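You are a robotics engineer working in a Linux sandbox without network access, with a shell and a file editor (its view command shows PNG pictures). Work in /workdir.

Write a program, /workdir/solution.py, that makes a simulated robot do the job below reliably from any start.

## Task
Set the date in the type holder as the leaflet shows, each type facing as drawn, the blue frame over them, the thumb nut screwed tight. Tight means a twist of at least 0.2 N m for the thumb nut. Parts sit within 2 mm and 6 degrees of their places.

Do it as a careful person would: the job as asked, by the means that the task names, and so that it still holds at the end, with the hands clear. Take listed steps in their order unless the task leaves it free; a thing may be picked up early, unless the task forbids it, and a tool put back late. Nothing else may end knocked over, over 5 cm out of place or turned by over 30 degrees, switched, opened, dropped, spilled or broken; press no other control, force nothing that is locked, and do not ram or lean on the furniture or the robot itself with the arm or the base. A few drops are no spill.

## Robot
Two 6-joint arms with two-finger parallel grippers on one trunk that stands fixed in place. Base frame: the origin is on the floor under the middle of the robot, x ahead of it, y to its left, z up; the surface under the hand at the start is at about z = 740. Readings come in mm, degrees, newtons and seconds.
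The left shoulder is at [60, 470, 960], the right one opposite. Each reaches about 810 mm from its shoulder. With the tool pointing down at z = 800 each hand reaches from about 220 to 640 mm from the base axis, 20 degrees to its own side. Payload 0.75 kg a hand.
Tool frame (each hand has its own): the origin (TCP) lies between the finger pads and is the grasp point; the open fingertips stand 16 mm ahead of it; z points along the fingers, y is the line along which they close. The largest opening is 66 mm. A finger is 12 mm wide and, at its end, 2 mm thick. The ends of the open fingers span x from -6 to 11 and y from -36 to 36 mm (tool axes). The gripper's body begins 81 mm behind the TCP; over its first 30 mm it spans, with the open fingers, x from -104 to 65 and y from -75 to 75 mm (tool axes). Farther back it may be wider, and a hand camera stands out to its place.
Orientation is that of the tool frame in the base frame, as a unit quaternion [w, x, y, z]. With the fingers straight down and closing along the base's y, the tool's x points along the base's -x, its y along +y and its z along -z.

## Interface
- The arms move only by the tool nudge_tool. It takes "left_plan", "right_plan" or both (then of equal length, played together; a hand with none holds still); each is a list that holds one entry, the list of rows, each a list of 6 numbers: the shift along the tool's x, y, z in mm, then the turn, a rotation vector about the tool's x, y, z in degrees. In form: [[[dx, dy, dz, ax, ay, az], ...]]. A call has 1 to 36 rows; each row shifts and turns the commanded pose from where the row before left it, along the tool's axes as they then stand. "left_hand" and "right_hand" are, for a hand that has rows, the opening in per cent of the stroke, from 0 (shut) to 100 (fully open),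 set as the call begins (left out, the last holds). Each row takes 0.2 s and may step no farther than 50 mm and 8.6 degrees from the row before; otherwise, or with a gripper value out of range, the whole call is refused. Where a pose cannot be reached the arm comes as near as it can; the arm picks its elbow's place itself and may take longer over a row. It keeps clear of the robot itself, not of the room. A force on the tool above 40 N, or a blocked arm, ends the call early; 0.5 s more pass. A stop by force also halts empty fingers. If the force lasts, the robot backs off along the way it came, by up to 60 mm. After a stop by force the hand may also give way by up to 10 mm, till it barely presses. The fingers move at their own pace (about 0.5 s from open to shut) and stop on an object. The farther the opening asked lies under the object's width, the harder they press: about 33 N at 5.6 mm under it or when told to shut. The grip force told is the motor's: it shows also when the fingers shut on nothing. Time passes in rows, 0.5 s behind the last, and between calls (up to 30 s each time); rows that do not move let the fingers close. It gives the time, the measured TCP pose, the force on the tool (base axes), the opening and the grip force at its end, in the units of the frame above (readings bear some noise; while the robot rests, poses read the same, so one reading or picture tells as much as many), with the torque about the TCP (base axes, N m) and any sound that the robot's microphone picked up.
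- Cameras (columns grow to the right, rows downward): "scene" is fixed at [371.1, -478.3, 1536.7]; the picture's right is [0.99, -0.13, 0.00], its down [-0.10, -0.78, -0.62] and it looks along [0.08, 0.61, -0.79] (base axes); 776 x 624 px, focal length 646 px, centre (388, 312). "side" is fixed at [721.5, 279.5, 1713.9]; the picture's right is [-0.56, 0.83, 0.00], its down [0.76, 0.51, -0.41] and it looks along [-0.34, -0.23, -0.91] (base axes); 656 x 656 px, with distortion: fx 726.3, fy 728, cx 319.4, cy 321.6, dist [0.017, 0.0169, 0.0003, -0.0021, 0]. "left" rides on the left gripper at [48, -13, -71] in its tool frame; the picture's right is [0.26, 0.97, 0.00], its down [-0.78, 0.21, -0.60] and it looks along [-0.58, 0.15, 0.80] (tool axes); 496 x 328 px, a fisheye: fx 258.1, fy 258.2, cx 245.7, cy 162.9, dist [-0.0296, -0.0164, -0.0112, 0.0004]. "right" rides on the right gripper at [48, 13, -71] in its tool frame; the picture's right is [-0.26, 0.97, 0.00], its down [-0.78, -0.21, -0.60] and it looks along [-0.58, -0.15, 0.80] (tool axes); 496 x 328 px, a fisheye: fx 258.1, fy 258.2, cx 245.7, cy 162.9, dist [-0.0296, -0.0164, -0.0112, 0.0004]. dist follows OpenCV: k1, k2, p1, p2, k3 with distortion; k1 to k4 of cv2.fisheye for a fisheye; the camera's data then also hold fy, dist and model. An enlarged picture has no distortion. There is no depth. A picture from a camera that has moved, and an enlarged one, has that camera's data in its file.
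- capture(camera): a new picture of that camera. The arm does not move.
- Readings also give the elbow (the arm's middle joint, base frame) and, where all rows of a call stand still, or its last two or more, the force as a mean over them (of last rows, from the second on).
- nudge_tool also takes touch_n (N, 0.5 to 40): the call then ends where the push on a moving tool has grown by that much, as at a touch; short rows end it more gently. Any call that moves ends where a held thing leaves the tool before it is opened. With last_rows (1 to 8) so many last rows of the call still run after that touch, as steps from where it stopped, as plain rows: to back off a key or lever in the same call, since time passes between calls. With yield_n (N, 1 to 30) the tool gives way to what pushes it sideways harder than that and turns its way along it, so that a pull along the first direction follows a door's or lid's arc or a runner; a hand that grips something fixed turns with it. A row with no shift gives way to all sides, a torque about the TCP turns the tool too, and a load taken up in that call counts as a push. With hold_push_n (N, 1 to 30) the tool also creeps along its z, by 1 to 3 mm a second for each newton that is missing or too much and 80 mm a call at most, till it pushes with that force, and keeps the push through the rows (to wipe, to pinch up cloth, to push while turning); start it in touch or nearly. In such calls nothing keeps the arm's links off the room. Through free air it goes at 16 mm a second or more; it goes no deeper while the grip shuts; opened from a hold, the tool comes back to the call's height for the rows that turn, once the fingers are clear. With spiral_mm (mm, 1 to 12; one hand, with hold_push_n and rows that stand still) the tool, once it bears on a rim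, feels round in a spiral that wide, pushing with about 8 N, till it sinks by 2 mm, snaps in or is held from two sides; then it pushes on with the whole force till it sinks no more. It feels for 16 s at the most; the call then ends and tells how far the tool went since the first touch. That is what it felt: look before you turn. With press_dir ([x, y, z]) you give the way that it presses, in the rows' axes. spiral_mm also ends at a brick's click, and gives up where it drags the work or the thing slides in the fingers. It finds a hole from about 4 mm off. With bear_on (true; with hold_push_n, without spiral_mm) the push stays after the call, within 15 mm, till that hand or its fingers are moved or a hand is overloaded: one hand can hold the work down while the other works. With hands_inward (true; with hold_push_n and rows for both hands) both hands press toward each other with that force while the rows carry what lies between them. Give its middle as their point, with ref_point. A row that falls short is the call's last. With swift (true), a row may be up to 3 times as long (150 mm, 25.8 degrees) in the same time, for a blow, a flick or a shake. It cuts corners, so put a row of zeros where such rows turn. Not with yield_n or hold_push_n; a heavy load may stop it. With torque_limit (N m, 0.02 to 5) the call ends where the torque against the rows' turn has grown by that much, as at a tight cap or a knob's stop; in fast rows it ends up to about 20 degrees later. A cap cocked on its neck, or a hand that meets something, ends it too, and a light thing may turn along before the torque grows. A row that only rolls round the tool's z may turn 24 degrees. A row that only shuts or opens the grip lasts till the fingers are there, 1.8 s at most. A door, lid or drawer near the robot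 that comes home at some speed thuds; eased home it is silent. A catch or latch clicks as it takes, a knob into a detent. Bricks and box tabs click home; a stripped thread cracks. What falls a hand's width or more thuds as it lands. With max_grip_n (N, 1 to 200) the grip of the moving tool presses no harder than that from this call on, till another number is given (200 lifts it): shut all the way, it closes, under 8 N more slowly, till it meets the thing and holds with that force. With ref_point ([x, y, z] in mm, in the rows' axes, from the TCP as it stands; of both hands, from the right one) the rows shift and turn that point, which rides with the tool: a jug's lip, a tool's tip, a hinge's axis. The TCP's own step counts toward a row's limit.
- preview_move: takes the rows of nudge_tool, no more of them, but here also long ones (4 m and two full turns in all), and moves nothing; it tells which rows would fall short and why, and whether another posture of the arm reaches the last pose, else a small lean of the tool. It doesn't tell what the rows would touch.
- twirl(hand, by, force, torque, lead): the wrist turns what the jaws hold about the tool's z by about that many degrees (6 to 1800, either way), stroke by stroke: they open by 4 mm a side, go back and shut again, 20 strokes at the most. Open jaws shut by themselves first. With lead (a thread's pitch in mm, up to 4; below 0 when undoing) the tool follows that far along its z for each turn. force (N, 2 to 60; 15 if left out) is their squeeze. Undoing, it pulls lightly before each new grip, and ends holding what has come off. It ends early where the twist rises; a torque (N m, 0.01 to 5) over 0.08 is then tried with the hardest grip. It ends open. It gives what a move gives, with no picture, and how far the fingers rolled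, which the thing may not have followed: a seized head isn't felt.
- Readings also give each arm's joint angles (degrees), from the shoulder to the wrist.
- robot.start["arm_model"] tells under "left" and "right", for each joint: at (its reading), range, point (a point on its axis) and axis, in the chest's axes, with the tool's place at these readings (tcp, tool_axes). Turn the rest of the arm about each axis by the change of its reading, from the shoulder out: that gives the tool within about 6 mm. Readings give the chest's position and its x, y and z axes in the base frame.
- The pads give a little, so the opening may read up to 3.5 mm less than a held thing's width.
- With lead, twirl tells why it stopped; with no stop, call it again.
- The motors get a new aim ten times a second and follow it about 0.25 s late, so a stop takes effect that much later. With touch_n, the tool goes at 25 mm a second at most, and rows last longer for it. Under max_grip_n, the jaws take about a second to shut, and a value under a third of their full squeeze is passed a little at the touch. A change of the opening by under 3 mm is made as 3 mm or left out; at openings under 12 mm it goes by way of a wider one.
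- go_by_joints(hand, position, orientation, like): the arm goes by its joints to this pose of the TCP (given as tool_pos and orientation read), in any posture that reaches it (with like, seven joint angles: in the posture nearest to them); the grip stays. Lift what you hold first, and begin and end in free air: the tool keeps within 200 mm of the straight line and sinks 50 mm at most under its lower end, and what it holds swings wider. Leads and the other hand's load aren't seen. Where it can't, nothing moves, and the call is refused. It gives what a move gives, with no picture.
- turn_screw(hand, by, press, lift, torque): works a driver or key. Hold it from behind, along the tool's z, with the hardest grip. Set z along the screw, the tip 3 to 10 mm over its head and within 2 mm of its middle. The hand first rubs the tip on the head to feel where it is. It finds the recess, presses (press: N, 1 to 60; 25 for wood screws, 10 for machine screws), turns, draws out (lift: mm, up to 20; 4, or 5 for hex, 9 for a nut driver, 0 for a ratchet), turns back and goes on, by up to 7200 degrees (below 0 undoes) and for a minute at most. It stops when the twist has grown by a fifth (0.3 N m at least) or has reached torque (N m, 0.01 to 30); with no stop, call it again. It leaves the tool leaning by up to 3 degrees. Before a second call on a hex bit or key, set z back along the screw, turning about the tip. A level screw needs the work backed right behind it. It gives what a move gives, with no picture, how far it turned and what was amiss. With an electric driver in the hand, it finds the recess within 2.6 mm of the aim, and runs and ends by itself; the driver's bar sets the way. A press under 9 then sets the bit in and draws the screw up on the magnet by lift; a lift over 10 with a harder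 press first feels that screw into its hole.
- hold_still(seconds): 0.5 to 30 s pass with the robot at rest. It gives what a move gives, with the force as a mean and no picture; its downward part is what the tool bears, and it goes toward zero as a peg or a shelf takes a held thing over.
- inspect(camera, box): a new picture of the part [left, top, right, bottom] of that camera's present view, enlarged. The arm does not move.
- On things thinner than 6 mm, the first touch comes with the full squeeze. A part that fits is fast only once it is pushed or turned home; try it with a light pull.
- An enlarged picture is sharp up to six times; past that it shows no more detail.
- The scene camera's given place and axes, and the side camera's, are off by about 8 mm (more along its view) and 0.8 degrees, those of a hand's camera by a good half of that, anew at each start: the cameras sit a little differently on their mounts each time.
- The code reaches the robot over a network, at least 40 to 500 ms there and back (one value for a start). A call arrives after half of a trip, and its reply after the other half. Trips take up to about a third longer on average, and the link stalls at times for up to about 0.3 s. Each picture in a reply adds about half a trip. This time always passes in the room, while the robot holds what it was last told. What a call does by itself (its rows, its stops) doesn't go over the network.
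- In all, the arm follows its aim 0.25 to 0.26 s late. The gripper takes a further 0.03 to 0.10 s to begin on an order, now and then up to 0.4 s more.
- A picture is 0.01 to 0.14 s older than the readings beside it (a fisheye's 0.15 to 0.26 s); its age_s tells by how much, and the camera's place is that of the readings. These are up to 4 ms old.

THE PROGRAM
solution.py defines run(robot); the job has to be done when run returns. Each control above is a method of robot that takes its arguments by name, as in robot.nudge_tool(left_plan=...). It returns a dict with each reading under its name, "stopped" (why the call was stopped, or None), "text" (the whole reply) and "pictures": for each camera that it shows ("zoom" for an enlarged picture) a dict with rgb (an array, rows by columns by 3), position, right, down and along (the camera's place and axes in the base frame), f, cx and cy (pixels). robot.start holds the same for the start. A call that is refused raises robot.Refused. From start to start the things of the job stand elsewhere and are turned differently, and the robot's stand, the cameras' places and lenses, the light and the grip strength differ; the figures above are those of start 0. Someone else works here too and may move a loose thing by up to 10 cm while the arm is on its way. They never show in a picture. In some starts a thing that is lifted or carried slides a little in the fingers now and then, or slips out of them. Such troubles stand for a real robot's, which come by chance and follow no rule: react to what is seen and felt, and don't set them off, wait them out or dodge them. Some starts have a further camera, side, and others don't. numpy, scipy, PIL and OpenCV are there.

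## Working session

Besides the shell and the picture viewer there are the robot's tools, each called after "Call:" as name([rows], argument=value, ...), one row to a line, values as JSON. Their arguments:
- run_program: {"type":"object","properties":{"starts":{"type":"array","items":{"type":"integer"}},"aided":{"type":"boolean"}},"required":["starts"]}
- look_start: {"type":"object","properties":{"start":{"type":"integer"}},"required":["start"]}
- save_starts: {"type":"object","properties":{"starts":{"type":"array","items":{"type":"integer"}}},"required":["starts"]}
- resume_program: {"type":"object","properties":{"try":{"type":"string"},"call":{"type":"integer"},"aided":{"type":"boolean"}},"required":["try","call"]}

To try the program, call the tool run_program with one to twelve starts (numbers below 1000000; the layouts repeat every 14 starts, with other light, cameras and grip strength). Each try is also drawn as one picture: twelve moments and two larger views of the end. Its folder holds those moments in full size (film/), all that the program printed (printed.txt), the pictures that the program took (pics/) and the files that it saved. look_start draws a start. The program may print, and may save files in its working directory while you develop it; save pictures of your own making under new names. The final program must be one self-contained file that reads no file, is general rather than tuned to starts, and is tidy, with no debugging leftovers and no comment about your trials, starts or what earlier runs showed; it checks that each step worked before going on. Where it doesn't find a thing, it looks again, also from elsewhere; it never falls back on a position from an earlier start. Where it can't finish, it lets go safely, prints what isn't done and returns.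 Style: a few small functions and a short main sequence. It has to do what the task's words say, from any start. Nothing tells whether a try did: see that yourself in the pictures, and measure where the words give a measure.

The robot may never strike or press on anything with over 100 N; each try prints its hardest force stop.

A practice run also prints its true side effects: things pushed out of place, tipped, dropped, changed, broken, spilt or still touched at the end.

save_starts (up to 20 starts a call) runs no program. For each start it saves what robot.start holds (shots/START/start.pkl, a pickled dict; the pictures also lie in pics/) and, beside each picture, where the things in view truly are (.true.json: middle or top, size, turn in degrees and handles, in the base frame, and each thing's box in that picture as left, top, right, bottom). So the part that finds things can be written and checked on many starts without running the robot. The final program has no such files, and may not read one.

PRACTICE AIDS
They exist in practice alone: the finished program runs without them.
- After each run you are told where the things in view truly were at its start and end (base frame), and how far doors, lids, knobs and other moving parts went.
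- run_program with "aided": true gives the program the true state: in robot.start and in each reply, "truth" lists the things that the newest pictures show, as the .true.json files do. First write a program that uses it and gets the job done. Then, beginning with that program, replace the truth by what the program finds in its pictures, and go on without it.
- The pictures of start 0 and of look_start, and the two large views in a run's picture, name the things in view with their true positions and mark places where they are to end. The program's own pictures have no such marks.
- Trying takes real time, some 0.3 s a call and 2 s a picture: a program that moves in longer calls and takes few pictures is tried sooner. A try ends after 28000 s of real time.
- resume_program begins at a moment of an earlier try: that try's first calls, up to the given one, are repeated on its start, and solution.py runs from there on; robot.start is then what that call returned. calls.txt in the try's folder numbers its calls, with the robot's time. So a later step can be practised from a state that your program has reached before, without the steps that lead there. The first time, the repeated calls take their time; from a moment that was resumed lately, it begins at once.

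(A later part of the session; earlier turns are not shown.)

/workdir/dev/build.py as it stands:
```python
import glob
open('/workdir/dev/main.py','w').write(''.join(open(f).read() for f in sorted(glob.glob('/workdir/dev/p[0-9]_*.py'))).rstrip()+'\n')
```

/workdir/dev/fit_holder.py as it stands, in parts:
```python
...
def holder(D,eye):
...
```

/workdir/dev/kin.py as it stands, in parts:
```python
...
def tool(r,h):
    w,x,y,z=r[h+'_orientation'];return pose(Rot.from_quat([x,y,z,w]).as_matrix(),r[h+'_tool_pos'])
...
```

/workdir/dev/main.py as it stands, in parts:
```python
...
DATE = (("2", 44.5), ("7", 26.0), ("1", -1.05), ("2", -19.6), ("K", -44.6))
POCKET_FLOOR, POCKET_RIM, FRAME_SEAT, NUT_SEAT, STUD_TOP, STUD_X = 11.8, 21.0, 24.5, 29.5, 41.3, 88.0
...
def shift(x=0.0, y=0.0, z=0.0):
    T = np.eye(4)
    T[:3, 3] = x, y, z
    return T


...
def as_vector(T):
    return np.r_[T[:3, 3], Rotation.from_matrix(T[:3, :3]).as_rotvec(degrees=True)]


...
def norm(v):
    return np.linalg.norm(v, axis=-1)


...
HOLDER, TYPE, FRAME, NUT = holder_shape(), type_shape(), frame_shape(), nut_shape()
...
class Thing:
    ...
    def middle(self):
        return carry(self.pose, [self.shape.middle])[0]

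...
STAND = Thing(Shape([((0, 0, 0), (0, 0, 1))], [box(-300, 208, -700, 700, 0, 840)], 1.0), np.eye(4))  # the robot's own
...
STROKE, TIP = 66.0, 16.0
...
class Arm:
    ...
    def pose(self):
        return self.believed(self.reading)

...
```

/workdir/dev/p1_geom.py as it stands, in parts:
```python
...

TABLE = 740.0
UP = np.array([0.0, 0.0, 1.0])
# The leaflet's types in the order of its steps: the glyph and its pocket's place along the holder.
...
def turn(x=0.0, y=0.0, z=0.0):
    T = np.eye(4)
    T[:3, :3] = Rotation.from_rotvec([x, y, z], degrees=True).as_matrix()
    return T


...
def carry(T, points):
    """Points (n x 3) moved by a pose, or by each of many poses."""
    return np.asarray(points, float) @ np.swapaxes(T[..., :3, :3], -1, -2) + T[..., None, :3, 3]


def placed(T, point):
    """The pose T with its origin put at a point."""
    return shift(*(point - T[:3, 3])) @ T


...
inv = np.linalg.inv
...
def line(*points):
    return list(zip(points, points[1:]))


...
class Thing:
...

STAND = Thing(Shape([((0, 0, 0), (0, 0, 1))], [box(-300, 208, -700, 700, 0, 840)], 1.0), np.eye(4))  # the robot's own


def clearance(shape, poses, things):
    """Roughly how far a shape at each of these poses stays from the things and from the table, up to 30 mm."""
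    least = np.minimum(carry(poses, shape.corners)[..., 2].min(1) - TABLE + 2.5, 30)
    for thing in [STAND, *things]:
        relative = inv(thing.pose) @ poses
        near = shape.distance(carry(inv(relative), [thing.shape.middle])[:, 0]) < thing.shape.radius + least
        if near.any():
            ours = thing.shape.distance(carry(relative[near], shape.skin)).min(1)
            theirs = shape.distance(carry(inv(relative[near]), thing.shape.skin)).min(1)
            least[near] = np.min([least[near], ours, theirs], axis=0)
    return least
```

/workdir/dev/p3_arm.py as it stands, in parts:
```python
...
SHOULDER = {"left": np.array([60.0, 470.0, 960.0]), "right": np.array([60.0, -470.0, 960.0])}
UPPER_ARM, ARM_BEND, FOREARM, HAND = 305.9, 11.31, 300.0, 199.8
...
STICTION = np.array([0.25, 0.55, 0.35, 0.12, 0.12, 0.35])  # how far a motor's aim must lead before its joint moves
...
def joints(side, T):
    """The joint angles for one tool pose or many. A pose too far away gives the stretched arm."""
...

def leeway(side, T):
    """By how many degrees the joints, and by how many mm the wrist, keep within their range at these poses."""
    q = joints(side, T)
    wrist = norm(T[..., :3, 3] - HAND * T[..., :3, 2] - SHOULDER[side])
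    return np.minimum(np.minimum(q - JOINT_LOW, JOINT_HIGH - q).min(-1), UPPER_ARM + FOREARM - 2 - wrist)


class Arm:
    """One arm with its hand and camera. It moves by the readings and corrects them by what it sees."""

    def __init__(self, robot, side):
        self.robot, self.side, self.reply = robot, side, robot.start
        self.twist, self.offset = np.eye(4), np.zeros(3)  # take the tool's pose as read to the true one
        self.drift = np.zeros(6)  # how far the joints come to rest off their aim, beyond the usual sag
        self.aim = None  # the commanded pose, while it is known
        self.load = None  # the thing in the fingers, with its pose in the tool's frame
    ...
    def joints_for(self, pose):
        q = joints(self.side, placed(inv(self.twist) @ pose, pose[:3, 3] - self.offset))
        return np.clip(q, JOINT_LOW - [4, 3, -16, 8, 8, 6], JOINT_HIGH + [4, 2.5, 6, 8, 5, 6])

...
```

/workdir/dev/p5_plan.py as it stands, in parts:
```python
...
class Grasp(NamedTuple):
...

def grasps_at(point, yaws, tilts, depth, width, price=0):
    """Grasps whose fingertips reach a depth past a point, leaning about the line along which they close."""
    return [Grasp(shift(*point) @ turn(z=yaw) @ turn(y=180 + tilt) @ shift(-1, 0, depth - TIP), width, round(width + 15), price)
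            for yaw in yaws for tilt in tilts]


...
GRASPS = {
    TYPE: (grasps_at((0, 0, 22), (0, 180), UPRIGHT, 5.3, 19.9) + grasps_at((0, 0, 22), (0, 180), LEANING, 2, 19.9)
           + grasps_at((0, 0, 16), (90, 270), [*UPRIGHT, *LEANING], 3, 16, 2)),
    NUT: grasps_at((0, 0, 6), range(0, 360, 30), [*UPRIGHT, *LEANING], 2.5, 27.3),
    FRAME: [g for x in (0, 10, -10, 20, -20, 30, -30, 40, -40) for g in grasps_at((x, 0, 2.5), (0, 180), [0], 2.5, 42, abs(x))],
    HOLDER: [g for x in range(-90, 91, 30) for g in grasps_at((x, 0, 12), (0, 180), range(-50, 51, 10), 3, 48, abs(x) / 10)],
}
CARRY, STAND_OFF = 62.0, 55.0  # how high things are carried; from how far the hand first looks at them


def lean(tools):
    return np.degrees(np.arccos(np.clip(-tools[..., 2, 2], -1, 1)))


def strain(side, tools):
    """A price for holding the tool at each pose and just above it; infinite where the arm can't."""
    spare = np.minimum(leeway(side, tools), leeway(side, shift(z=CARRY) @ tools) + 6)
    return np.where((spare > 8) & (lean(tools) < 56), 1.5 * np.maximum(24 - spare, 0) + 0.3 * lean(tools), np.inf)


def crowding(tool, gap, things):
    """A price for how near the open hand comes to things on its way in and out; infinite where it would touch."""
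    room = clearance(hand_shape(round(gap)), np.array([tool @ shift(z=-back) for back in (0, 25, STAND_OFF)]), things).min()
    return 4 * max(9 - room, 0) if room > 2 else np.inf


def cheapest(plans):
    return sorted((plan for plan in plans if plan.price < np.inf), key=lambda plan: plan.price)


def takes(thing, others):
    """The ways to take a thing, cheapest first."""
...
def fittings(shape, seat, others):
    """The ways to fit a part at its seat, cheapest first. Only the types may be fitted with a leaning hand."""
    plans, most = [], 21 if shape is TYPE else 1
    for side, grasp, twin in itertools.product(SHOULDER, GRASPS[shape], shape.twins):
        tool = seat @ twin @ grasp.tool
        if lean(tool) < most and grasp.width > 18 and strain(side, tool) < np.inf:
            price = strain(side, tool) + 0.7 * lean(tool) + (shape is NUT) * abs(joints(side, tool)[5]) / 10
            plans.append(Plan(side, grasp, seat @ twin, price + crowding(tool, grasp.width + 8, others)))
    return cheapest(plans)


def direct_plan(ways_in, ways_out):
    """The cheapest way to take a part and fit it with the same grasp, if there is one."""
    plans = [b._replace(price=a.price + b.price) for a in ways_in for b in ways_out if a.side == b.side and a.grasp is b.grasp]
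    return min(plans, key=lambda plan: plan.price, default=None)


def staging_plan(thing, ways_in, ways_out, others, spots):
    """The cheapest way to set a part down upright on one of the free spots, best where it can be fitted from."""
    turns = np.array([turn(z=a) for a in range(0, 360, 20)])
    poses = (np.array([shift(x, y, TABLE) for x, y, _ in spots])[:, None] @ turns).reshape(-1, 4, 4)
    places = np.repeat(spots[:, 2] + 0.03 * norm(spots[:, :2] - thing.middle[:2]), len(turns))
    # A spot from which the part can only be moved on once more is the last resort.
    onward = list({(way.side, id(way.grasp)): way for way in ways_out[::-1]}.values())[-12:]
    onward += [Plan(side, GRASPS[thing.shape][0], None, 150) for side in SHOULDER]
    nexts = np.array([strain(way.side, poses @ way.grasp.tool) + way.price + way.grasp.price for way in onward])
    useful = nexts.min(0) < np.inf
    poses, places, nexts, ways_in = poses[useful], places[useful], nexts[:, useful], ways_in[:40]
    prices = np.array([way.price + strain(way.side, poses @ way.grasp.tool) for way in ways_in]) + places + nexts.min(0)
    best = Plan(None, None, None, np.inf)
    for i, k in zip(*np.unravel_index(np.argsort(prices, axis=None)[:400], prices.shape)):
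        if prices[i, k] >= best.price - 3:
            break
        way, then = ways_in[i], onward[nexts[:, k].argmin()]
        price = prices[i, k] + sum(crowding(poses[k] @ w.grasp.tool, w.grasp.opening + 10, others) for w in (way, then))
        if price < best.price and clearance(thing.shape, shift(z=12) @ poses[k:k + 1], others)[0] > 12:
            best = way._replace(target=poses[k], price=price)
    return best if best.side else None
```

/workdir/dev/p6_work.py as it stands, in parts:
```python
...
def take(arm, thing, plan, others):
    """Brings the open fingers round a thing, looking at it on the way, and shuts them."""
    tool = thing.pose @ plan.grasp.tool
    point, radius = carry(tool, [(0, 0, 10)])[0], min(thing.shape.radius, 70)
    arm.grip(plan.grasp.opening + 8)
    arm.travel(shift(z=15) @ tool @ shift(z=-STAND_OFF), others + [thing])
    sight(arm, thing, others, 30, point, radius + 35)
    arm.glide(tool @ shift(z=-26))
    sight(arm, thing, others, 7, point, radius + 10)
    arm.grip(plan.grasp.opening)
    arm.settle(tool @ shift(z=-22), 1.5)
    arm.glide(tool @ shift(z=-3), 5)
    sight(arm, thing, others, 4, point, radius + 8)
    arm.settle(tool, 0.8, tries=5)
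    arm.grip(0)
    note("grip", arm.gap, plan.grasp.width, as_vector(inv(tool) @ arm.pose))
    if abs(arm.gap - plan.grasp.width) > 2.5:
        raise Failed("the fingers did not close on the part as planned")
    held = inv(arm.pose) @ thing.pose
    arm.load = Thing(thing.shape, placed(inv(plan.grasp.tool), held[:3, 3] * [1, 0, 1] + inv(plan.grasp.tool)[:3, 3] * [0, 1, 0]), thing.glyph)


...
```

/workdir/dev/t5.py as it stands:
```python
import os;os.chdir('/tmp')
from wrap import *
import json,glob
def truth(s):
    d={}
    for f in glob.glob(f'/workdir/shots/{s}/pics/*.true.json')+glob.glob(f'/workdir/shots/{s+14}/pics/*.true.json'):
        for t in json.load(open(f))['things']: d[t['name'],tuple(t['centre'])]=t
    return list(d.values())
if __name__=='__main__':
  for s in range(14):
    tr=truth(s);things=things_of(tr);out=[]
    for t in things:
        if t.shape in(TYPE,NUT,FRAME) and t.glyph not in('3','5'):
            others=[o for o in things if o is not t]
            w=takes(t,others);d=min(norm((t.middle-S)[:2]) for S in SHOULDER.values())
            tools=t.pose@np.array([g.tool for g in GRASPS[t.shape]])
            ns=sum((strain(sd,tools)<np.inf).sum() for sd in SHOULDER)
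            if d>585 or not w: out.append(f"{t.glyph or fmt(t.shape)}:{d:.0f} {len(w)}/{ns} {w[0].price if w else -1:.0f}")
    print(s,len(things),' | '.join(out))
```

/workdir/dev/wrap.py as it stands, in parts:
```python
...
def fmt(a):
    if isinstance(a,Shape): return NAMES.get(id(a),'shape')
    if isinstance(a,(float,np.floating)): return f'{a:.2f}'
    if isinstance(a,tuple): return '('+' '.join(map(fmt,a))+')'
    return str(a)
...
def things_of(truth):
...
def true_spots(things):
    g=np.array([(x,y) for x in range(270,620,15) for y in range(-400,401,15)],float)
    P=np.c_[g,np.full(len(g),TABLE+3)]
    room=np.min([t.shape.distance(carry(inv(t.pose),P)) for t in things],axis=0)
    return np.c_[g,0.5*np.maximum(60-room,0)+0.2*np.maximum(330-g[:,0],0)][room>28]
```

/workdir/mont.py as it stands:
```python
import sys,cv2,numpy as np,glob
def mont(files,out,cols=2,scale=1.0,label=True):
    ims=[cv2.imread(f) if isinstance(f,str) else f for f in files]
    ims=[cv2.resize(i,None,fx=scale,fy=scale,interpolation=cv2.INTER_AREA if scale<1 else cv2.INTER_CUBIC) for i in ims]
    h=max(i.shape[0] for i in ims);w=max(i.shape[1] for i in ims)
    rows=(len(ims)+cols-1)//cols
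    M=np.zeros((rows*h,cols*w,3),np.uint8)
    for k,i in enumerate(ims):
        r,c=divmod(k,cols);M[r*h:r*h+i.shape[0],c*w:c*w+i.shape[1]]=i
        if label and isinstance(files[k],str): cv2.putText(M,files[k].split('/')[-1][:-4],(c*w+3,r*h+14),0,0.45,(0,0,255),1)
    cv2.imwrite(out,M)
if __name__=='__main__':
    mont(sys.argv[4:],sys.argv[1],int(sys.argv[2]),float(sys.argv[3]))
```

```bash
cd /workdir/dev; python3 - <<'E'
s=open('p3_arm.py').read()
a=s.index('def leeway');b=s.index('class Arm')
s=s[:a]+'''def leeway(side, T):
    """By how many degrees the joints keep within their range at these poses, and by how many mm the wrist in reach."""
    spare = np.minimum(joints(side, T) - JOINT_LOW, JOINT_HIGH - joints(side, T))
    wrist = T[..., :3, 3] - HAND * T[..., :3, 2] - SHOULDER[side]
    reach = FOREARM - np.hypot(norm(wrist[..., :2]) - LOWEST_ELBOW[0], wrist[..., 2] - LOWEST_ELBOW[1])
    return np.minimum(spare[..., [0, 2, 3, 4, 5]].min(-1), reach)


'''.replace("    spare = np.minimum(joints(side, T) - JOINT_LOW, JOINT_HIGH - joints(side, T))","    q = joints(side, T)\n    spare = np.minimum(q - JOINT_LOW, JOINT_HIGH - q)")+s[b:]
s=s.replace("JOINT_LOW, JOINT_HIGH = np.array([-170, -100, 0, -165, 14, -168]), np.array([170, 68, 170, 165, 120, 168])",
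"LOWEST_ELBOW = (302.0, 48.0)  # out from the shoulder and above it\nJOINT_LOW, JOINT_HIGH = np.array([-174, -103, 12, -173, 5, -174]), np.array([174, 70, 176, 173, 125, 174])")
s=s.replace("np.clip(q, JOINT_LOW - [4, 3, -16, 8, 8, 6], JOINT_HIGH + [4, 2.5, 6, 8, 5, 6])","np.clip(q, JOINT_LOW, JOINT_HIGH)")
open('p3_arm.py','w').write(s)
E
python3 build.py;python3 t5.py
```

```text
0 12 1:603 16/20 3 | 2:652 4/12 24 | NUT:682 3/9 46
1 12 K:655 6/8 12 | NUT:601 33/43 18
2 13 1:706 1/2 31 | 2:635 6/8 19 | 2:635 6/8 20
3 12 NUT:641 35/43 25
4 12 7:664 5/6 15 | NUT:664 7/14 32
5 13 1:683 3/6 32 | 7:604 5/7 3 | 2:653 6/8 9
6 12 2:634 6/8 6 | 2:668 5/10 12 | NUT:592 28/48 18
7 12 1:688 4/5 12 | K:672 3/6 14 | 7:668 3/8 16
8 12 K:685 3/4 17 | 7:644 8/12 10 | NUT:616 23/36 23
9 12 7:671 4/5 14 | 2:633 5/8 8 | NUT:643 16/26 27
10 12 K:588 16/18 3
11 12 1:698 2/2 17 | 2:717 0/0 -1
12 12 2:615 8/10 8 | 2:709 1/4 41 | FRAME:615 0/0 -1
13 12 7:654 4/6 11 | FRAME:593 0/0 -1
```

```bash
cd /workdir/dev; python3 - <<'E'
s=open('p5_plan.py').read()
a=s.index('UPRIGHT, LEANING');b=s.index('CARRY, STAND')
s=s[:a]+'''UPRIGHT, LEANING = (0, 10, -10, 20, -20), [s * tilt for s in (1, -1) for tilt in range(30, 141, 10)]
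GRASPS = {
    TYPE: (grasps_at((0, 0, 22), (0, 180), UPRIGHT, 5.3, 19.9) + grasps_at((0, 0, 22), (0, 180), LEANING, 2, 19.9)
           + grasps_at((0, 0, 16), (90, 270), [*UPRIGHT, *LEANING], 3, 16, 2)
           + grasps_at((0, 0, 22), (12, -12, 168, -168), (40, -40, 50, -50), 3, 21, 40)
           + grasps_at((0, 0, 16), (78, -78, 102, -102), (40, -40, 50, -50), 3, 18, 40)),
    NUT: grasps_at((0, 0, 6), range(0, 360, 30), [*UPRIGHT, *LEANING], 2.5, 27.3),
    FRAME: [g for x in (0, 15, -15, 30, -30) for tilt in (*UPRIGHT, 30, -30)
            for g in grasps_at((x, 0, 5 * np.sin(np.radians(abs(tilt)))), (0, 180), [tilt], 0, 42, abs(x) + abs(tilt) / 2)],
    HOLDER: [g for x in range(-90, 91, 30) for g in grasps_at((x, 0, 12), (0, 180), range(-50, 51, 10), 3, 48, abs(x) / 10)],
}
'''+s[b:]
s=s.replace("most = [], 21 if shape is TYPE else 1","most = [], 1 if shape is NUT else 21").replace("Only the types may be fitted with a leaning hand.","The nut needs an upright hand.")
open('p5_plan.py','w').write(s)
E
python3 build.py
cat > t6.py <<'E'
from t5 import *
import sys
for s in (map(int,sys.argv[1:]) if sys.argv[1:] else range(14)):
    things=things_of(truth(s));holder=[t for t in things if t.shape is HOLDER][0];seated=[];out=[];t0=time.time()
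    steps=[(TYPE,g,shift(x,0,POCKET_FLOOR)) for g,x in DATE]+[(FRAME,None,shift(z=FRAME_SEAT)),(NUT,None,shift(STUD_X,0,STUD_TOP))]
    for sh,g,seat in steps:
        seat=holder.pose@seat
        t=[t for t in things if t.shape is sh and t.glyph==g and t not in seated][0]
        others=[o for o in things if o is not t];o=(g or fmt(sh))+':'
        for _ in range(3):
            wi,wo=takes(t,others),fittings(sh,seat,others)
            if not wi or not wo: o+=f'NONE({len(wi)},{len(wo)})';break
            plan=direct_plan(wi,wo);direct=plan is not None
            if not direct: plan=staging_plan(t,wi,wo,others,true_spots(things))
            if not plan: o+='NOSTAGE';break
            o+=f"{plan.side[0].upper() if direct else plan.side[0]}{plan.price:.0f}/{lean(t.pose@plan.grasp.tool):.0f}/{lean(plan.target@plan.grasp.tool):.0f} "
            t.pose=plan.target
            if direct: break
        t.pose=seat;seated.append(t);out.append(o)
    print(s,f'{time.time()-t0:.0f}s',' '.join(out))
E
python3 t6.py
```

```text
0 16s 2:r47/30/30 L6/0/0  7:L17/0/0  1:r28/10/10 L13/0/0  2:r23/0/0 L17/0/0  K:r8/0/0 L6/0/0  FRAME:L48/0/0  NUT:l93/40/40 L13/0/0 
1 16s 2:r17/0/0 L6/0/0  7:r22/0/0 L17/0/0  1:r24/0/0 L13/0/0  2:L17/0/0  K:r41/30/30 L6/0/0  FRAME:L48/0/0  NUT:l51/10/10 L13/0/0 
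2 9s 2:r49/20/20 L6/0/0  7:r35/0/0 L18/0/0  1:l100/40/40 L13/0/0  2:r32/0/0 L18/0/0  K:R39/20/20  FRAME:L32/0/0  NUT:L13/0/0 
3 16s 2:r13/0/0 L6/0/0  7:r31/10/10 L17/0/0  1:r27/0/0 L13/0/0  2:r28/0/0 L17/0/0  K:r18/0/0 L6/0/0  FRAME:L48/0/0  NUT:r63/20/20 L12/0/0 
4 10s 2:R6/0/0  7:l48/40/40 L17/0/0  1:R13/0/0  2:R18/0/0  K:R6/0/0  FRAME:L48/0/0  NUT:l82/30/30 R12/0/0 
5 7s 2:L6/0/0  7:L42/10/10  1:l61/30/30 L14/0/0  2:r45/30/30 L17/0/0  K:r11/0/0 L6/0/0  FRAME:L48/0/0  NUT:NONE(78,0)
6 12s 2:r27/20/20 L6/0/0  7:r21/0/0 L17/0/0  1:L17/0/0  2:l44/40/40 L17/0/0  K:L6/0/0  FRAME:L48/0/0  NUT:l50/10/10 L12/0/0 
7 6s 2:R6/0/0  7:l51/40/40 R17/0/0  1:r43/40/40 R13/0/0  2:R17/0/0  K:r41/40/40 R6/0/0  FRAME:L100/20/20  NUT:L18/0/0 
8 13s 2:r26/0/0 L6/0/0  7:r48/30/30 L17/0/0  1:L49/20/20  2:r28/0/0 L21/0/0  K:r46/40/40 L6/0/0  FRAME:L48/0/0  NUT:l61/20/20 L13/0/0 
9 11s 2:R27/0/0  7:r64/40/40 R27/0/0  1:R24/0/0  2:r42/20/20 L17/0/0  K:R24/0/0  FRAME:L48/0/0  NUT:l85/20/20 R26/0/0 
10 8s 2:L6/0/0  7:r26/0/0 L17/0/0  1:r19/0/0 L13/0/0  2:L28/0/0  K:r22/10/10 L6/0/0  FRAME:L48/0/0  NUT:L13/0/0 
11 3s 2:NONE(49,0) 7:NONE(39,0) 1:NONE(7,0) 2:NONE(0,0) K:r49/0/0 L47/20/20  FRAME:NONE(59,0) NUT:NONE(96,0)
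12 5s 2:r27/20/20 R6/0/0  7:R17/0/0  1:R26/10/10  2:l74/40/40 L17/0/0  K:R60/20/20  FRAME:L83/20/20  NUT:L12/0/0 
13 2s 2:R21/10/10  7:r56/30/30 R30/10/10  1:R13/0/0  2:R18/0/0  K:R13/0/0  FRAME:NONE(0,64) NUT:NONE(98,0)
```

```bash
cd /workdir/dev; cat > t7.py <<'E'
from t5 import *
for s in (5,11,13,7,12):
    things=things_of(truth(s));print('L',s)
    for t in things:
        d=[(t.middle-S)[:2] for S in SHOULDER.values()];k=np.argmin([norm(x) for x in d])
        if s in(11,13) or t.shape in (HOLDER,FRAME): print('  ',t.glyph or fmt(t.shape),t.middle[:2],round(as_vector(t.pose)[5]),'LR'[k],round(norm(d[k])),'rad',round(np.degrees(np.arctan2(d[k][1],d[k][0]))))
things=things_of(truth(11));t=[t for t in things if t.glyph=='2'][1]
tools=t.pose@np.array([g.tool for g in GRASPS[t.shape]])
for sd in SHOULDER:
    lw=leeway(sd,tools);ok=(lean(tools)<56)
    for k in np.argsort(-lw*ok+100*~ok)[:5]: print(sd,lw[k].round(1),lean(tools[k]).round(),GRASPS[TYPE][k].width,joints(sd,tools[k]))
E
python3 t7.py
```

```text
L 5
   HOLDER [485. 165.] -89 L 523 rad -36
   FRAME [582. 358.] -104 L 534 rad -12
   HOLDER [485. 164.] -90 L 524 rad -36
L 11
   HOLDER [560.  44.] -13 L 657 rad -40
   1 [614. -46.] 31 R 698 rad 37
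   K [435. -98.] -99 R 528 rad 45
   2 [ 473. -401.] 85 R 419 rad 9
   7 [ 415. -235.] 119 R 426 rad 34
   2 [ 762. -324.] 146 R 717 rad 12
   FRAME [609. 291.] -108 L 577 rad -18
   NUT [414. 241.] 116 L 422 rad -33
   5 [ 576. -226.] -90 R 571 rad 25
   BOARD [ 605. -295.] -90 R 572 rad 18
   3 [ 634. -295.] -90 R 600 rad 17
   REST [609. 291.] -108 L 577 rad -18
L 13
   HOLDER [441. -80.] 7 R 545 rad 46
   1 [ 487. -427.] -7 R 429 rad 6
   K [ 290. -452.] 126 R 231 rad 4
   2 [ 378. -166.] 11 R 440 rad 44
   7 [ 620. -132.] -26 R 654 rad 31
   2 [ 462. -160.] -139 R 508 rad 38
   FRAME [568. 164.] -118 L 593 rad -31
   NUT [448. 263.] -135 L 440 rad -28
   5 [ 476. -226.] -90 R 482 rad 30
   BOARD [ 505. -295.] -90 R 478 rad 21
   3 [ 534. -295.] -90 R 505 rad 20
   REST [568. 164.] -118 L 593 rad -31
L 7
   HOLDER [437. -65.] 173 R 553 rad 47
   FRAME [567. 224.] -115 L 564 rad -26
L 12
   HOLDER [415.  31.] -158 L 565 rad -51
   FRAME [611. 197.] -81 L 615 rad -26
left -293.8 80.0 19.9 [-52.1  89.1  12.   91.6  17.8  85.1]
left -296.0 60.0 19.9 [-51.5  84.3  12.   32.7  28.9 141.7]
left -290.6 70.0 19.9 [-51.9  86.6  12.   54.6  20.7 120.9]
left -702.3 120.0 19.9 [ -46.4   92.1   12.  -146.4  160.4   38.3]
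left -696.5 90.0 19.9 [-46.1  87.2  12.  -53.4 164.9 127.6]
right -6.0 50.0 18 [  3.2  71.9  38.4  51.3  40.  107.3]
right -6.3 50.0 18 [  3.2  72.1  37.7  50.8  40.2 -72.1]
right -6.4 50.0 21 [  20.6   72.2   36.5  -50.5   42.2 -107.4]
right -6.8 50.0 21 [ 20.6  72.4  35.9 -50.1  42.5  71.9]
right -16.1 40.0 18 [  4.8  82.3  12.   29.2  56.4 130.8]
```

```bash
cd /workdir/dev; python3 - <<'E'
s=open('p5_plan.py').read()
a=s.index('def grasps_at');b=s.index('CARRY, STAND')
s=s[:a]+'''def grasps_at(point, yaws, tilts, depth, width, price=0, skew=0, cant=0):
    """Grasps whose fingertips reach a depth past a point, tilted about the line along which they close.

    For the sake of reach they may also be skewed about the upright or canted toward one finger.
    """
    return [Grasp(shift(*point) @ turn(z=yaw + skew) @ turn(y=180 + tilt) @ turn(x=cant) @ shift(-1, 0, depth - TIP),
                  width, round(width + 15 + abs(skew) / 3.5), price) for yaw in yaws for tilt in tilts]


def type_grasps():
    grasps = grasps_at((0, 0, 22), (0, 180), UPRIGHT, 5.3, 19.3) + grasps_at((0, 0, 22), (0, 180), LEANING, 2, 19.3)
    grasps += grasps_at((0, 0, 16), (90, 270), UPRIGHT + LEANING, 3, 15.4, 2)
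    for skew, (yaw, width) in itertools.product((13, -13, 27, -27), ((0, 19.3), (90, 15.1))):
        grasps += grasps_at((0, 0, 23.5), (yaw, yaw + 180), (40, -40, 50, -50), 6, width, 30 + abs(skew), skew)
    return grasps


def frame_grasps():
    """The fingertips come down to the frame's underside."""
    grasps = []
    for x, tilt, cant in itertools.product((0, 15, -15, 30, -30), (*UPRIGHT, 30, -30), (0, 2.5, -2.5)):
        height = 5 * np.sin(np.radians(abs(tilt))) + 21 * np.sin(np.radians(abs(cant)))
        grasps += grasps_at((x, 0, height), (0, 180), [tilt], 0, 41.4, abs(x) + abs(tilt) / 2 + 6 * abs(cant), cant=cant)
    return grasps


UPRIGHT, LEANING = [0, 10, -10, 20, -20], [s * tilt for s in (1, -1) for tilt in range(30, 141, 10)]
GRASPS = {
    TYPE: type_grasps(),
    FRAME: frame_grasps(),
    NUT: grasps_at((0, 0, 6), range(0, 360, 30), UPRIGHT + LEANING, 2.5, 27),
    HOLDER: [g for x in (0, 30, -30, 60, -60, 90, -90) for g in grasps_at((x, 0, 12), (0, 180), range(-50, 51, 10), 3, 47.6, abs(x) / 3)],
}
'''+s[b:]
s=s.replace("clearance(thing.shape, shift(z=12) @ poses[k:k + 1], others)[0] > 12","clearance(thing.shape, poses[k:k + 1], others, 0)[0] > 12")
s+='''def between(A, B, steps):
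    """Poses from A to B, both included, with the origin on a straight line."""
    twist = as_vector(B @ inv(A))[3:]
    return np.array([placed(turn(*twist * k) @ A, A[:3, 3] + (B - A)[:3, 3] * k) for k in np.linspace(0, 1, steps + 1)])


def drag_plan(holder, seated, steps, sides, others):
    """The cheapest way to drag the holder to where these sides can do the next step, best also the later ones."""
    moves = np.array(list(itertools.product(range(-195, 61, 15), range(-165, 166, 15), range(-60, 61, 12))))
    poses = np.array([placed(turn(z=a) @ holder.pose, holder.pose[:3, 3] + (x, y, 0)) for x, y, a in moves])
    prices = 0.12 * norm(moves[:, :2]) + 0.2 * np.abs(moves[:, 2])
    for k, step in enumerate(steps):
        tools = [poses @ step.seat @ turn(z=a) @ GRASPS[step.shape][0].tool for a in (0, 180)]
        price = np.min([strain(side, tool) for side in (SHOULDER if k else sides) for tool in tools], axis=0)
        prices += np.minimum(price, 40) if k else 2 * price
    prices[np.abs(carry(poses, HOLDER.corners)[..., 1]).max(1) > REACH_Y] = np.inf
    ways, plans = takes(holder, others + seated)[:12], []
    berth = min(12, clearance(HOLDER, holder.pose[None], others, 0)[0] - 1)
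    for k in np.argsort(prices)[:1500]:
        if prices[k] == np.inf or len(plans) > 40:
            break
        if clearance(HOLDER, poses[k:k + 1], others, 0)[0] > 14:
            path = between(holder.pose, poses[k], 12)
            if clearance(HOLDER, path, others, 0).min() > berth:
                plans += cheapest(way._replace(target=poses[k], price=way.price + prices[k] + strain(way.side, path @ way.grasp.tool).max()
                                               + max(crowding(pose @ way.grasp.tool, STROKE, others) for pose in path[4::4])) for way in ways)
    return min(plans, key=lambda plan: plan.price, default=None)


'''
open('p5_plan.py','w').write(s)
s=open('p1_geom.py').read()
s=s.replace("def clearance(shape, poses, things):","def clearance(shape, poses, things, floor=TABLE):").replace(".min(1) - TABLE + 2.5",".min(1) - floor + 2.5").replace("from the things and from the table,","from the things and above the floor,")
s=s.replace('''STAND = Thing(''','''class Step(NamedTuple):
    name: str
    shape: Shape
    glyph: str
    seat: np.ndarray  # the part's pose in the holder's frame; the nut's as it comes to rest on the stud's end


STEPS = [Step("type " + glyph, TYPE, glyph, shift(x, 0, POCKET_FLOOR)) for glyph, x in DATE]
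STEPS += [Step("frame", FRAME, None, shift(z=FRAME_SEAT)), Step("thumb nut", NUT, None, shift(STUD_X, 0, STUD_TOP))]
STAND = Thing(''')
s=s.replace("TABLE = 740.0\n","TABLE, REACH_Y = 740.0, 440.0  # the table's height; how far to each side the job's things are put\n")
open('p1_geom.py','w').write(s)
s=open('p6_work.py').read()
s=s.replace("abs(arm.gap - plan.grasp.width) > 2.5","not plan.grasp.width - 2 < arm.gap < plan.grasp.opening - 13")
open('p6_work.py','w').write(s)
E
python3 build.py
cat > t6.py <<'E'
from t5 import *
import sys
for s in (map(int,sys.argv[1:]) if sys.argv[1:] else range(14)):
    things=things_of(truth(s));hs=[t for t in things if t.shape is HOLDER];holder=hs[0];seated=[];out=[];t0=time.time()
    things=[t for k,t in enumerate(things) if not any(o.shape is t.shape and norm(o.middle-t.middle)<5 for o in things[:k])]
    for k,(name,sh,g,seat0) in enumerate(STEPS):
        t=[t for t in things if t.shape is sh and t.glyph==g and t not in seated][0]
        others=[o for o in things if o is not t];o=(g or fmt(sh))+':'
        for _ in range(4):
            seat=holder.pose@seat0
            wi,wo=takes(t,others),fittings(sh,seat,others)
            if not wi: o+=f'NONE({len(wi)},{len(wo)})';break
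            plan=direct_plan(wi,wo);direct=plan is not None
            if not direct: plan=wo and staging_plan(t,wi,wo,others,true_spots(things))
            if not plan:
                t1=time.time();plan=drag_plan(holder,seated,STEPS[k:],SHOULDER,[x for x in things if x is not holder and x not in seated])
                if not plan: o+='NODRAG';break
                o+=f'DRAG{plan.side[0]}{plan.price:.0f}{as_vector(inv(holder.pose)@plan.target)[[0,1,5]]}x{plan.grasp.tool[0,3]:.0f}/{lean(plan.grasp.tool):.0f} {time.time()-t1:.0f}s '
                for x in seated+[holder]: x.pose=plan.target@inv(holder.pose)@x.pose
                continue
            o+=f"{plan.side[0].upper() if direct else plan.side[0]}{plan.price:.0f}/{lean(t.pose@plan.grasp.tool):.0f}/{lean(plan.target@plan.grasp.tool):.0f} "
            t.pose=plan.target
            if direct: break
        t.pose=seat;seated.append(t);out.append(o)
    print(s,f'{time.time()-t0:.0f}s',' '.join(out))
E
python3 t6.py 5 11 13 7 12; cp exp_full.py ../solution.py
```

```text
5 11s 2:L6/0/0  7:L44/10/10  1:l62/30/30 L15/0/0  2:r47/30/30 L19/0/0  K:r11/0/0 L6/0/0  FRAME:L48/0/0  NUT:DRAGl4[-15.5 -29.7   0. ]x1/0 1s L13/0/0 
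11 13s 2:DRAGl54[-158.5   86.6   12. ]x-37/30 1s r18/0/0 L6/0/0  7:r26/0/0 L19/0/0  1:r50/40/40 L15/0/0  2:r161/50/50 L19/0/0  K:r9/0/0 L6/0/0  FRAME:L51/0/0  NUT:L14/0/0 
13 38s 2:R21/10/10  7:r57/30/30 R31/10/10  1:R15/0/0  2:R20/0/0  K:R13/0/0  FRAME:DRAGr8[-63.2 -22.5   0. ]x1/0 1s DRAGr0[-0.  0. -0.]x1/0 1s DRAGr0[-0.  0. -0.]x1/0 1s DRAGr0[-0.  0. -0.]x1/0 1s  NUT:l46/0/0 R15/0/0 
7 9s 2:R6/0/0  7:l53/40/40 R19/0/0  1:r45/40/40 R15/0/0  2:R19/0/0  K:r41/40/40 R6/0/0  FRAME:L100/20/20  NUT:L18/0/0 
12 8s 2:r27/20/20 R6/0/0  7:R19/0/0  1:R28/10/10  2:l76/40/40 L19/0/0  K:R62/20/20  FRAME:L83/20/20  NUT:L12/0/0 
```

Call:
run_program(starts=[0], aided=true)

```text
start 0: the program crashed; ended at 643 s after 399 calls; force stops 0; side effects: date nut is still touched; picture: runs/016_start0/film.png
truly, at the start (base frame, mm): type holder middle [415.0, 55.0, 761.0], turned 174.0 degrees; figure one type middle [605.0, -212.0, 755.0], turned -118.0 degrees; letter kay type middle [422.0, -40.0, 755.0], turned 62.0 degrees; figure two type middle [591.0, -92.0, 755.0], turned 170.0 degrees; figure seven type middle [472.0, 137.0, 755.0], turned 54.0 degrees; figure two type middle [335.0, -227.0, 755.0], turned -83.0 degrees; blue clamp frame middle [455.0, 361.0, 758.0], turned -74.0 degrees; thumb nut middle [604.0, 59.0, 746.0], turned -75.0 degrees; figure five type middle [476.0, -76.0, 763.0], turned -90.0 degrees; frame rest middle [455.0, 361.0, 748.0], turned -74.0 degrees; type board middle [505.0, -145.0, 744.0], turned -90.0 degrees; figure three type middle [534.0, -145.0, 763.0], turned -90.0 degrees
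truly, at the end (base frame, mm): type holder middle [415.0, 55.0, 761.0], turned 174.0 degrees; figure one type middle [383.0, 58.0, 767.0], turned 174.0 degrees; letter kay type middle [427.0, 53.0, 767.0], turned 174.0 degrees; figure two type middle [339.0, 62.0, 767.0], turned 174.0 degrees; figure seven type middle [357.0, 61.0, 767.0], turned 174.0 degrees; figure two type middle [402.0, 56.0, 767.0], turned 174.0 degrees; blue clamp frame middle [383.0, 58.0, 768.0], turned 174.0 degrees; thumb nut middle [294.0, 74.0, 791.0], turned -34.0 degrees; figure five type middle [476.0, -76.0, 763.0], turned -90.0 degrees; type board middle [505.0, -145.0, 744.0], turned -90.0 degrees; figure three type middle [534.0, -145.0, 763.0], turned -90.0 degrees; frame rest middle [455.0, 361.0, 748.0], turned -74.0 degrees
Traceback (most recent call last):
  File "solution.py", line 33, in run
    hover(a,holder,seat,top+22,1.3,seated,30)
    ~~~~~^^^^^^^^^^^^^^^^^^^^^^^^^^^^^^^^^^^^
  File "/workdir/dev/main.py", line 940, in hover
    raise Failed("the hand did not come to rest over the holder")
main.Failed: the hand did not come to rest over the holder
```

```bash
cd /workdir/runs/016_start0; grep -v "sight\|load" log.txt | cut -c1-150 | tail -75; tail -14 log.txt | cut -c1-150; python3 ../../mont.py ../../v/a.png 4 0.6 $(ls o*.jpg | tail -8)
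```

```text
[194] grip 19.10 19.30 [ 0.7  0.1  0.9 -0.2 -0.  -0.3]
[199] set down 6 0.22
[204] PLAN TYPE 2 True 39 10 (left 19.05 0.00 19.30 [402.2  56.3 751.8   0.    0.  174. ]) 0.47
[221] grip 19.10 19.30 [ 0.2 -2.2 -2.   0.6  0.1 -0.1]
[225] weight TYPE time_s: 364.8
left_tool_pos: [397.7, 48.7, 839.5]
left_orientation: [0.017, 0.999, -0.038, -0.006]
left_contact_force: [2.4, -3.8, -2.4]
left_mean force: [2.36, -3.42, -3.17]
left_ft_torque: [-0.05, -0.07, 0.04]
left_finger_gap: 19.1
left_grip_force: 33.1
left_joint angles: [50.6, 44.1, 0.0, 64.3, 1
[230] hover 36.50 (3.83 1.56) (14.92 1.56) True [-0.3 -0.1  0.2 -0.   0.1 -0. ]
[231] hover 36.50 (0.98 1.13) (1.31 1.15) True [-0.6 -0.6  1.  -1.1 -0.2 -0.1]
[234] hover 14.50 (0.93 0.58) (22.39 0.85) True [ 0.3  0.5  0.5  0.2  0.  -0.1]
[235] hover 14.50 (0.30 0.22) (0.53 0.46) True [ 0.3  0.2  0.3  0.4  0.1 -0.2]
[236] above 0.35
[237] seated [-0.1 -0.1  0.5  0.8 -0.4 -0.1]
[243] PLAN TYPE K False 47 8 (right 8.35 0.00 19.30 [345. -25. 740.   0.   0.   0.]) 1.77
[258] grip 19.10 19.30 [ 3.4  0.   2.5  0.1  0.4 -0.1]
[264] set down 6 -0.17
[269] PLAN TYPE K True 52 8 (left 6.00 0.00 19.30 [427.   53.7 751.8   0.    0.  174. ]) 0.58
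[281] grip 19.10 19.30 [ 0.1  0.3 -0.2 -0.1  0.  -0. ]
[285] weight TYPE time_s: 463.7
left_tool_pos: [423.6, 51.4, 838.6]
left_orientation: [0.015, 0.999, -0.047, 0.0]
left_contact_force: [-7.1, 8.0, 0.1]
left_mean force: [-7.85, 8.12, 0.15]
left_ft_torque: [0.08, 0.01, 0.08]
left_finger_gap: 19.1
left_grip_force: 32.9
left_joint angles: [48.6, 47.5, 0.0, 58.1, 1.2, 73.
[288] hover 36.50 (3.31 0.57) (14.88 0.62) True [ 0.8 -0.6  0.8 -0.4 -0.   0.1]
[290] hover 36.50 (0.67 0.66) (1.39 1.03) True [-0.6 -0.1 -0.5 -0.1 -0.2 -0.4]
[298] hover 14.50 (1.43 0.47) (22.73 0.61) False [ 0.2 -0.5 -1.  -0.1 -0.1  0.1]
[302] hover 14.50 (1.24 0.51) (2.25 0.38) True [ 0.6  0.  -0.   0.1 -0.4  0.2]
[303] above -0.31
[304] seated [  4.3  -0.2   4.4   0.6 -25.    0.1]
[310] PLAN FRAME None True 150 310 (left 48.00 0.00 41.40 [382.7  58.4 764.5   0.    0.  174. ]) 2.28
[324] grip 41.20 41.40 [ 0.1  0.  -0.2 -0.1  0.1 -0.6]
[327] weight FRAME time_s: 523.2
left_tool_pos: [382.1, 54.4, 836.3]
left_orientation: [0.008, 0.999, -0.039, 0.009]
left_contact_force: [-6.9, 8.8, -0.7]
left_mean force: [-6.85, 8.5, -0.39]
left_ft_torque: [-0.09, -0.1, 0.05]
left_finger_gap: 41.2
left_grip_force: 33.0
left_joint angles: [52.3, 41.1, 0.0, 70.6, -0.3
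[329] hover 43 (5.26 1.69) (11.84 1.57) True [-0.6  0.7  0.3 -0.1  0.1  0. ]
[330] hover 43 (0.74 0.33) (0.53 0.16) True [-0.4  0.2 -0.2  0.1 -0.1 -0. ]
[334] hover 21 (2.74 2.78) (23.98 2.63) True [-0.3  0.5 -0.   0.3  0.1 -0.1]
[338] hover 21 (2.83 0.70) (2.90 0.94) True [ 0.2  0.5  0.4  0.3 -0.1 -0.4]
[339] above 12.04
[340] seated [-0.6  0.3 16.7  1.2  9.1  0.2]
[346] PLAN NUT None False 4 264 (left 92.72 40.00 27 [ 540.  155.  740.   -0.   -0. -140.]) 5.82
[360] grip 25.80 27 [ 0.2 -0.7  0.2 -0.1  0.2  0.3]
[365] set down 6 -2.10
[366] set down 13 -2.70
[371] PLAN NUT None True 58 264 (left 12.63 0.00 27 [295.2  67.6 781.3   0.    0.  -36. ]) 2.09
[384] grip 25.80 27 [-0.3 -1.2  1.3  0.2 -0.1 -0.4]
[387] weight NUT time_s: 632.9
left_tool_pos: [294.4, 61.5, 838.7]
left_orientation: [0.013, 0.528, 0.849, -0.019]
left_contact_force: [5.2, -7.9, -2.7]
left_mean force: [5.14, -7.78, -2.32]
left_ft_torque: [0.12, 0.01, -0.1]
left_finger_gap: 25.8
left_grip_force: 33.9
left_joint angles: [59.6, 30.5, 0.0, 89.6, 1.5,
[392] hover 25 (11.79 3.53) (22.47 3.54) True [ 0.2 -0.1 -0.1 -0.1 -0.4  0.4]
[395] hover 25 (5.54 6.04) (5.79 5.74) True [-0.5 -0.3 -1.5 -0.1  0.3  0.1]
[397] hover 25 (6.11 9.18) (5.22 9.43) True [ 0.1  0.6 -0.   0.1  0.3  0.2]
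[399] hover 25 (8.51 7.01) (8.32 7.19) True [ 0.7  0.4 -0.1  0.2 -0.  -0.4]
left_grip_force: 33.9
left_joint angles: [59.6, 30.5, 0.0, 89.6, 1.5,
[388] load 108 left NUT 0.86 gap 25.80 in tool [ 0.3  0.4 18.7] off [ 1.7  5.2 -1.9] [ 2.4  0.  -2.3]
[388] sight 109 left HOLDER 0.85 gap 25.80 in tool [-48.4  72.9 109.8] off [ 1.7  5.2 -1.9] [ 2.4  0.  -2.3]
[392] hover 25 (11.79 3.53) (22.47 3.54) True [ 0.2 -0.1 -0.1 -0.1 -0.4  0.4]
[393] load 110 left NUT 0.88 gap 25.80 in tool [ 0.5  0.4 18.4] off [-2.2 14.1  7.3] [ 0.6 -2.1 -1.4]
[393] sight 111 left HOLDER 0.93 gap 25.80 in tool [-44.7  78.9  80.3] off [-2.2 14.1  7.3] [ 0.6 -2.1 -1.4]
[395] hover 25 (5.54 6.04) (5.79 5.74) True [-0.5 -0.3 -1.5 -0.1  0.3  0.1]
[396] load 112 left NUT 0.87 gap 25.60 in tool [ 0.5  0.2 18.4] off [-2.2  6.5  6.4] [ 6.4 -0.8 -1.4]
[396] sight 113 left HOLDER 0.90 gap 25.60 in tool [-47.6  78.6  75.4] off [-2.2  6.5  6.4] [ 6.4 -0.8 -1.4]
[397] hover 25 (6.11 9.18) (5.22 9.43) True [ 0.1  0.6 -0.   0.1  0.3  0.2]
[398] load 114 left NUT 0.86 gap 25.60 in tool [ 0.4  0.3 18.5] off [ 3.  -0.1  8.6] [13.9  3.8 -2.1]
[398] sight 115 left HOLDER 0.85 gap 25.60 in tool [-49.7  73.8  91.2] off [ 3.  -0.1  8.6] [13.9  3.8 -2.1]
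[399] hover 25 (8.51 7.01) (8.32 7.19) True [ 0.7  0.4 -0.1  0.2 -0.  -0.4]
```

View /workdir/v/a.png

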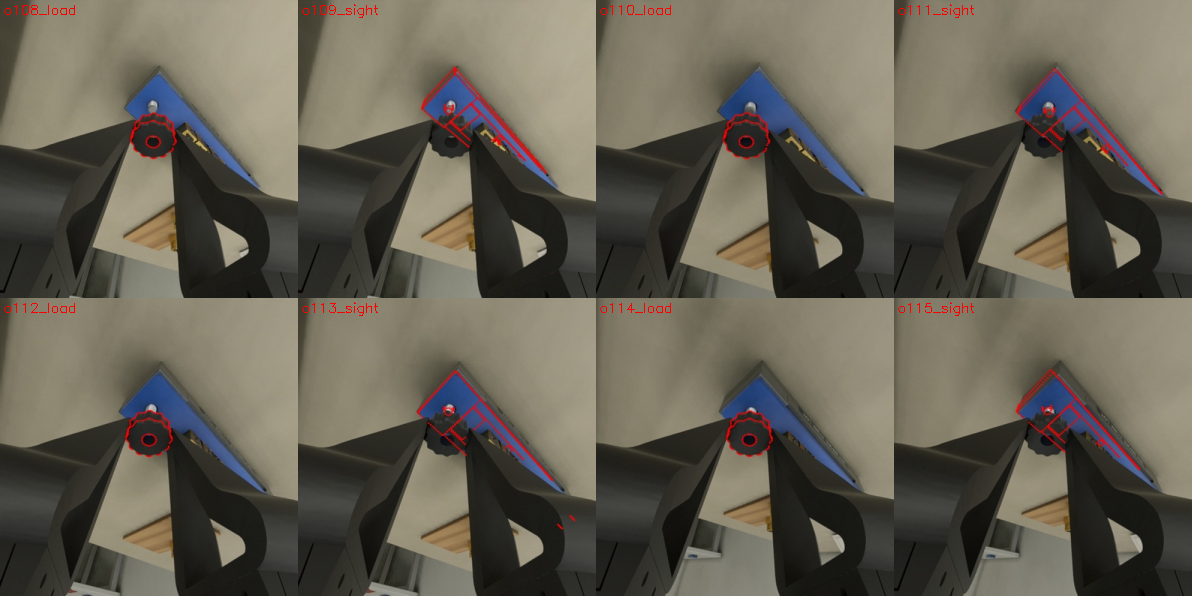

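```bash
cd /workdir/runs/016_start0; awk -F'[][]' '$2>=298 && $2<=344' log.txt | grep "sight\|load" | cut -c1-140; python3 ../../mont.py ../../v/a.png 4 0.6 o082_*.jpg o083_*.jpg o090_*.jpg o091_*.jpg o092_*.jpg o093_*.jpg o094_*.jpg o095_*.jpg o096_*.jpg o097_*.jpg o098_*.jpg o099_*.jpg
```

```text
[299] load 82 left TYPE 0.99 gap 19.10 in tool [ 1.4  0.1 33. ] off [ 3.   3.7 -2.7] [ 2.3 -0.5 -1.3]
[299] sight 83 left HOLDER 0.94 gap 19.10 in tool [-43.5   1.6  57.1] off [ 3.   3.7 -2.7] [ 2.3 -0.5 -1.3]
[304] load 84 left TYPE 0.93 gap 19.10 in tool [-3.3  0.1 28.5] off [ 3.7  4.6 -3. ] [ 2.  -0.4 -1.4]
[304] sight 85 left HOLDER 0.94 gap 19.10 in tool [-43.6   0.4  44.5] off [ 3.7  4.6 -3. ] [ 2.  -0.4 -1.4]
[308] sight 86 left HOLDER 0.96 gap 27.10 in tool [-43.3   1.9  69.2] off [ 3.8  5.  -2.7] [ 1.8 -0.4 -1.3]
[313] sight 87 left FRAME 1.00 gap 64.00 in tool [-5.7  1.5 84.8] off [0. 0. 0.] [0. 0. 0.]
[315] sight 88 left FRAME 0.92 gap 64.00 in tool [ 1.6  1.9 43. ] off [ 3.7  5.  -0.5] [ 0.3  4.  -1.9]
[320] sight 89 left FRAME 0.92 gap 56.10 in tool [ 2.4 -0.3 19.8] off [-0.7  3.4 -0.5] [ 1.4  0.6 -1.9]
[328] load 90 left FRAME 0.98 gap 41.20 in tool [ 0.4  0.1 15.8] off [-0.4  3.  -0.2] [ 1.3  1.1 -1.9]
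[328] sight 91 left HOLDER 0.91 gap 41.20 in tool [-6.2  2.8 94.1] off [-0.4  3.  -0.2] [ 1.3  1.1 -1.9]
[330] load 92 left FRAME 0.98 gap 41.20 in tool [ 0.5  0.1 15.8] off [ 3.9  5.5 -1.9] [ 1.3 -0.9 -1.1]
[330] sight 93 left HOLDER 0.95 gap 41.20 in tool [-0.4 -0.2 83.1] off [ 3.9  5.5 -1.9] [ 1.3 -0.9 -1.1]
[331] load 94 left FRAME 0.98 gap 41.20 in tool [ 0.5  0.1 15.8] off [ 3.8  6.1 -2.5] [ 0.9 -0.6 -1.2]
[331] sight 95 left HOLDER 0.95 gap 41.20 in tool [-2.2  0.7 85.2] off [ 3.8  6.1 -2.5] [ 0.9 -0.6 -1.2]
[335] load 96 left FRAME 0.95 gap 41.20 in tool [ 0.5  0.1 15.8] off [ 2.4  4.1 -0.4] [ 2.8 -2.8 -0.9]
[335] sight 97 left HOLDER 0.89 gap 41.20 in tool [-1.8 -0.1 58.7] off [ 2.4  4.1 -0.4] [ 2.8 -2.8 -0.9]
[340] load 98 left FRAME 0.95 gap 41.20 in tool [ 0.4  0.  15.7] off [ 3.4  4.9 -3. ] [ 2.3 -3.3 -1. ]
[340] sight 99 left HOLDER 0.82 gap 41.20 in tool [-0.5 -1.8 56.9] off [ 3.4  4.9 -3. ] [ 2.3 -3.3 -1. ]
[344] sight 100 left HOLDER 0.83 gap 49.10 in tool [ 2.1  3.  84.7] off [3.6 6.4 1.6] [ 0.9 -3.1 -0.7]
```

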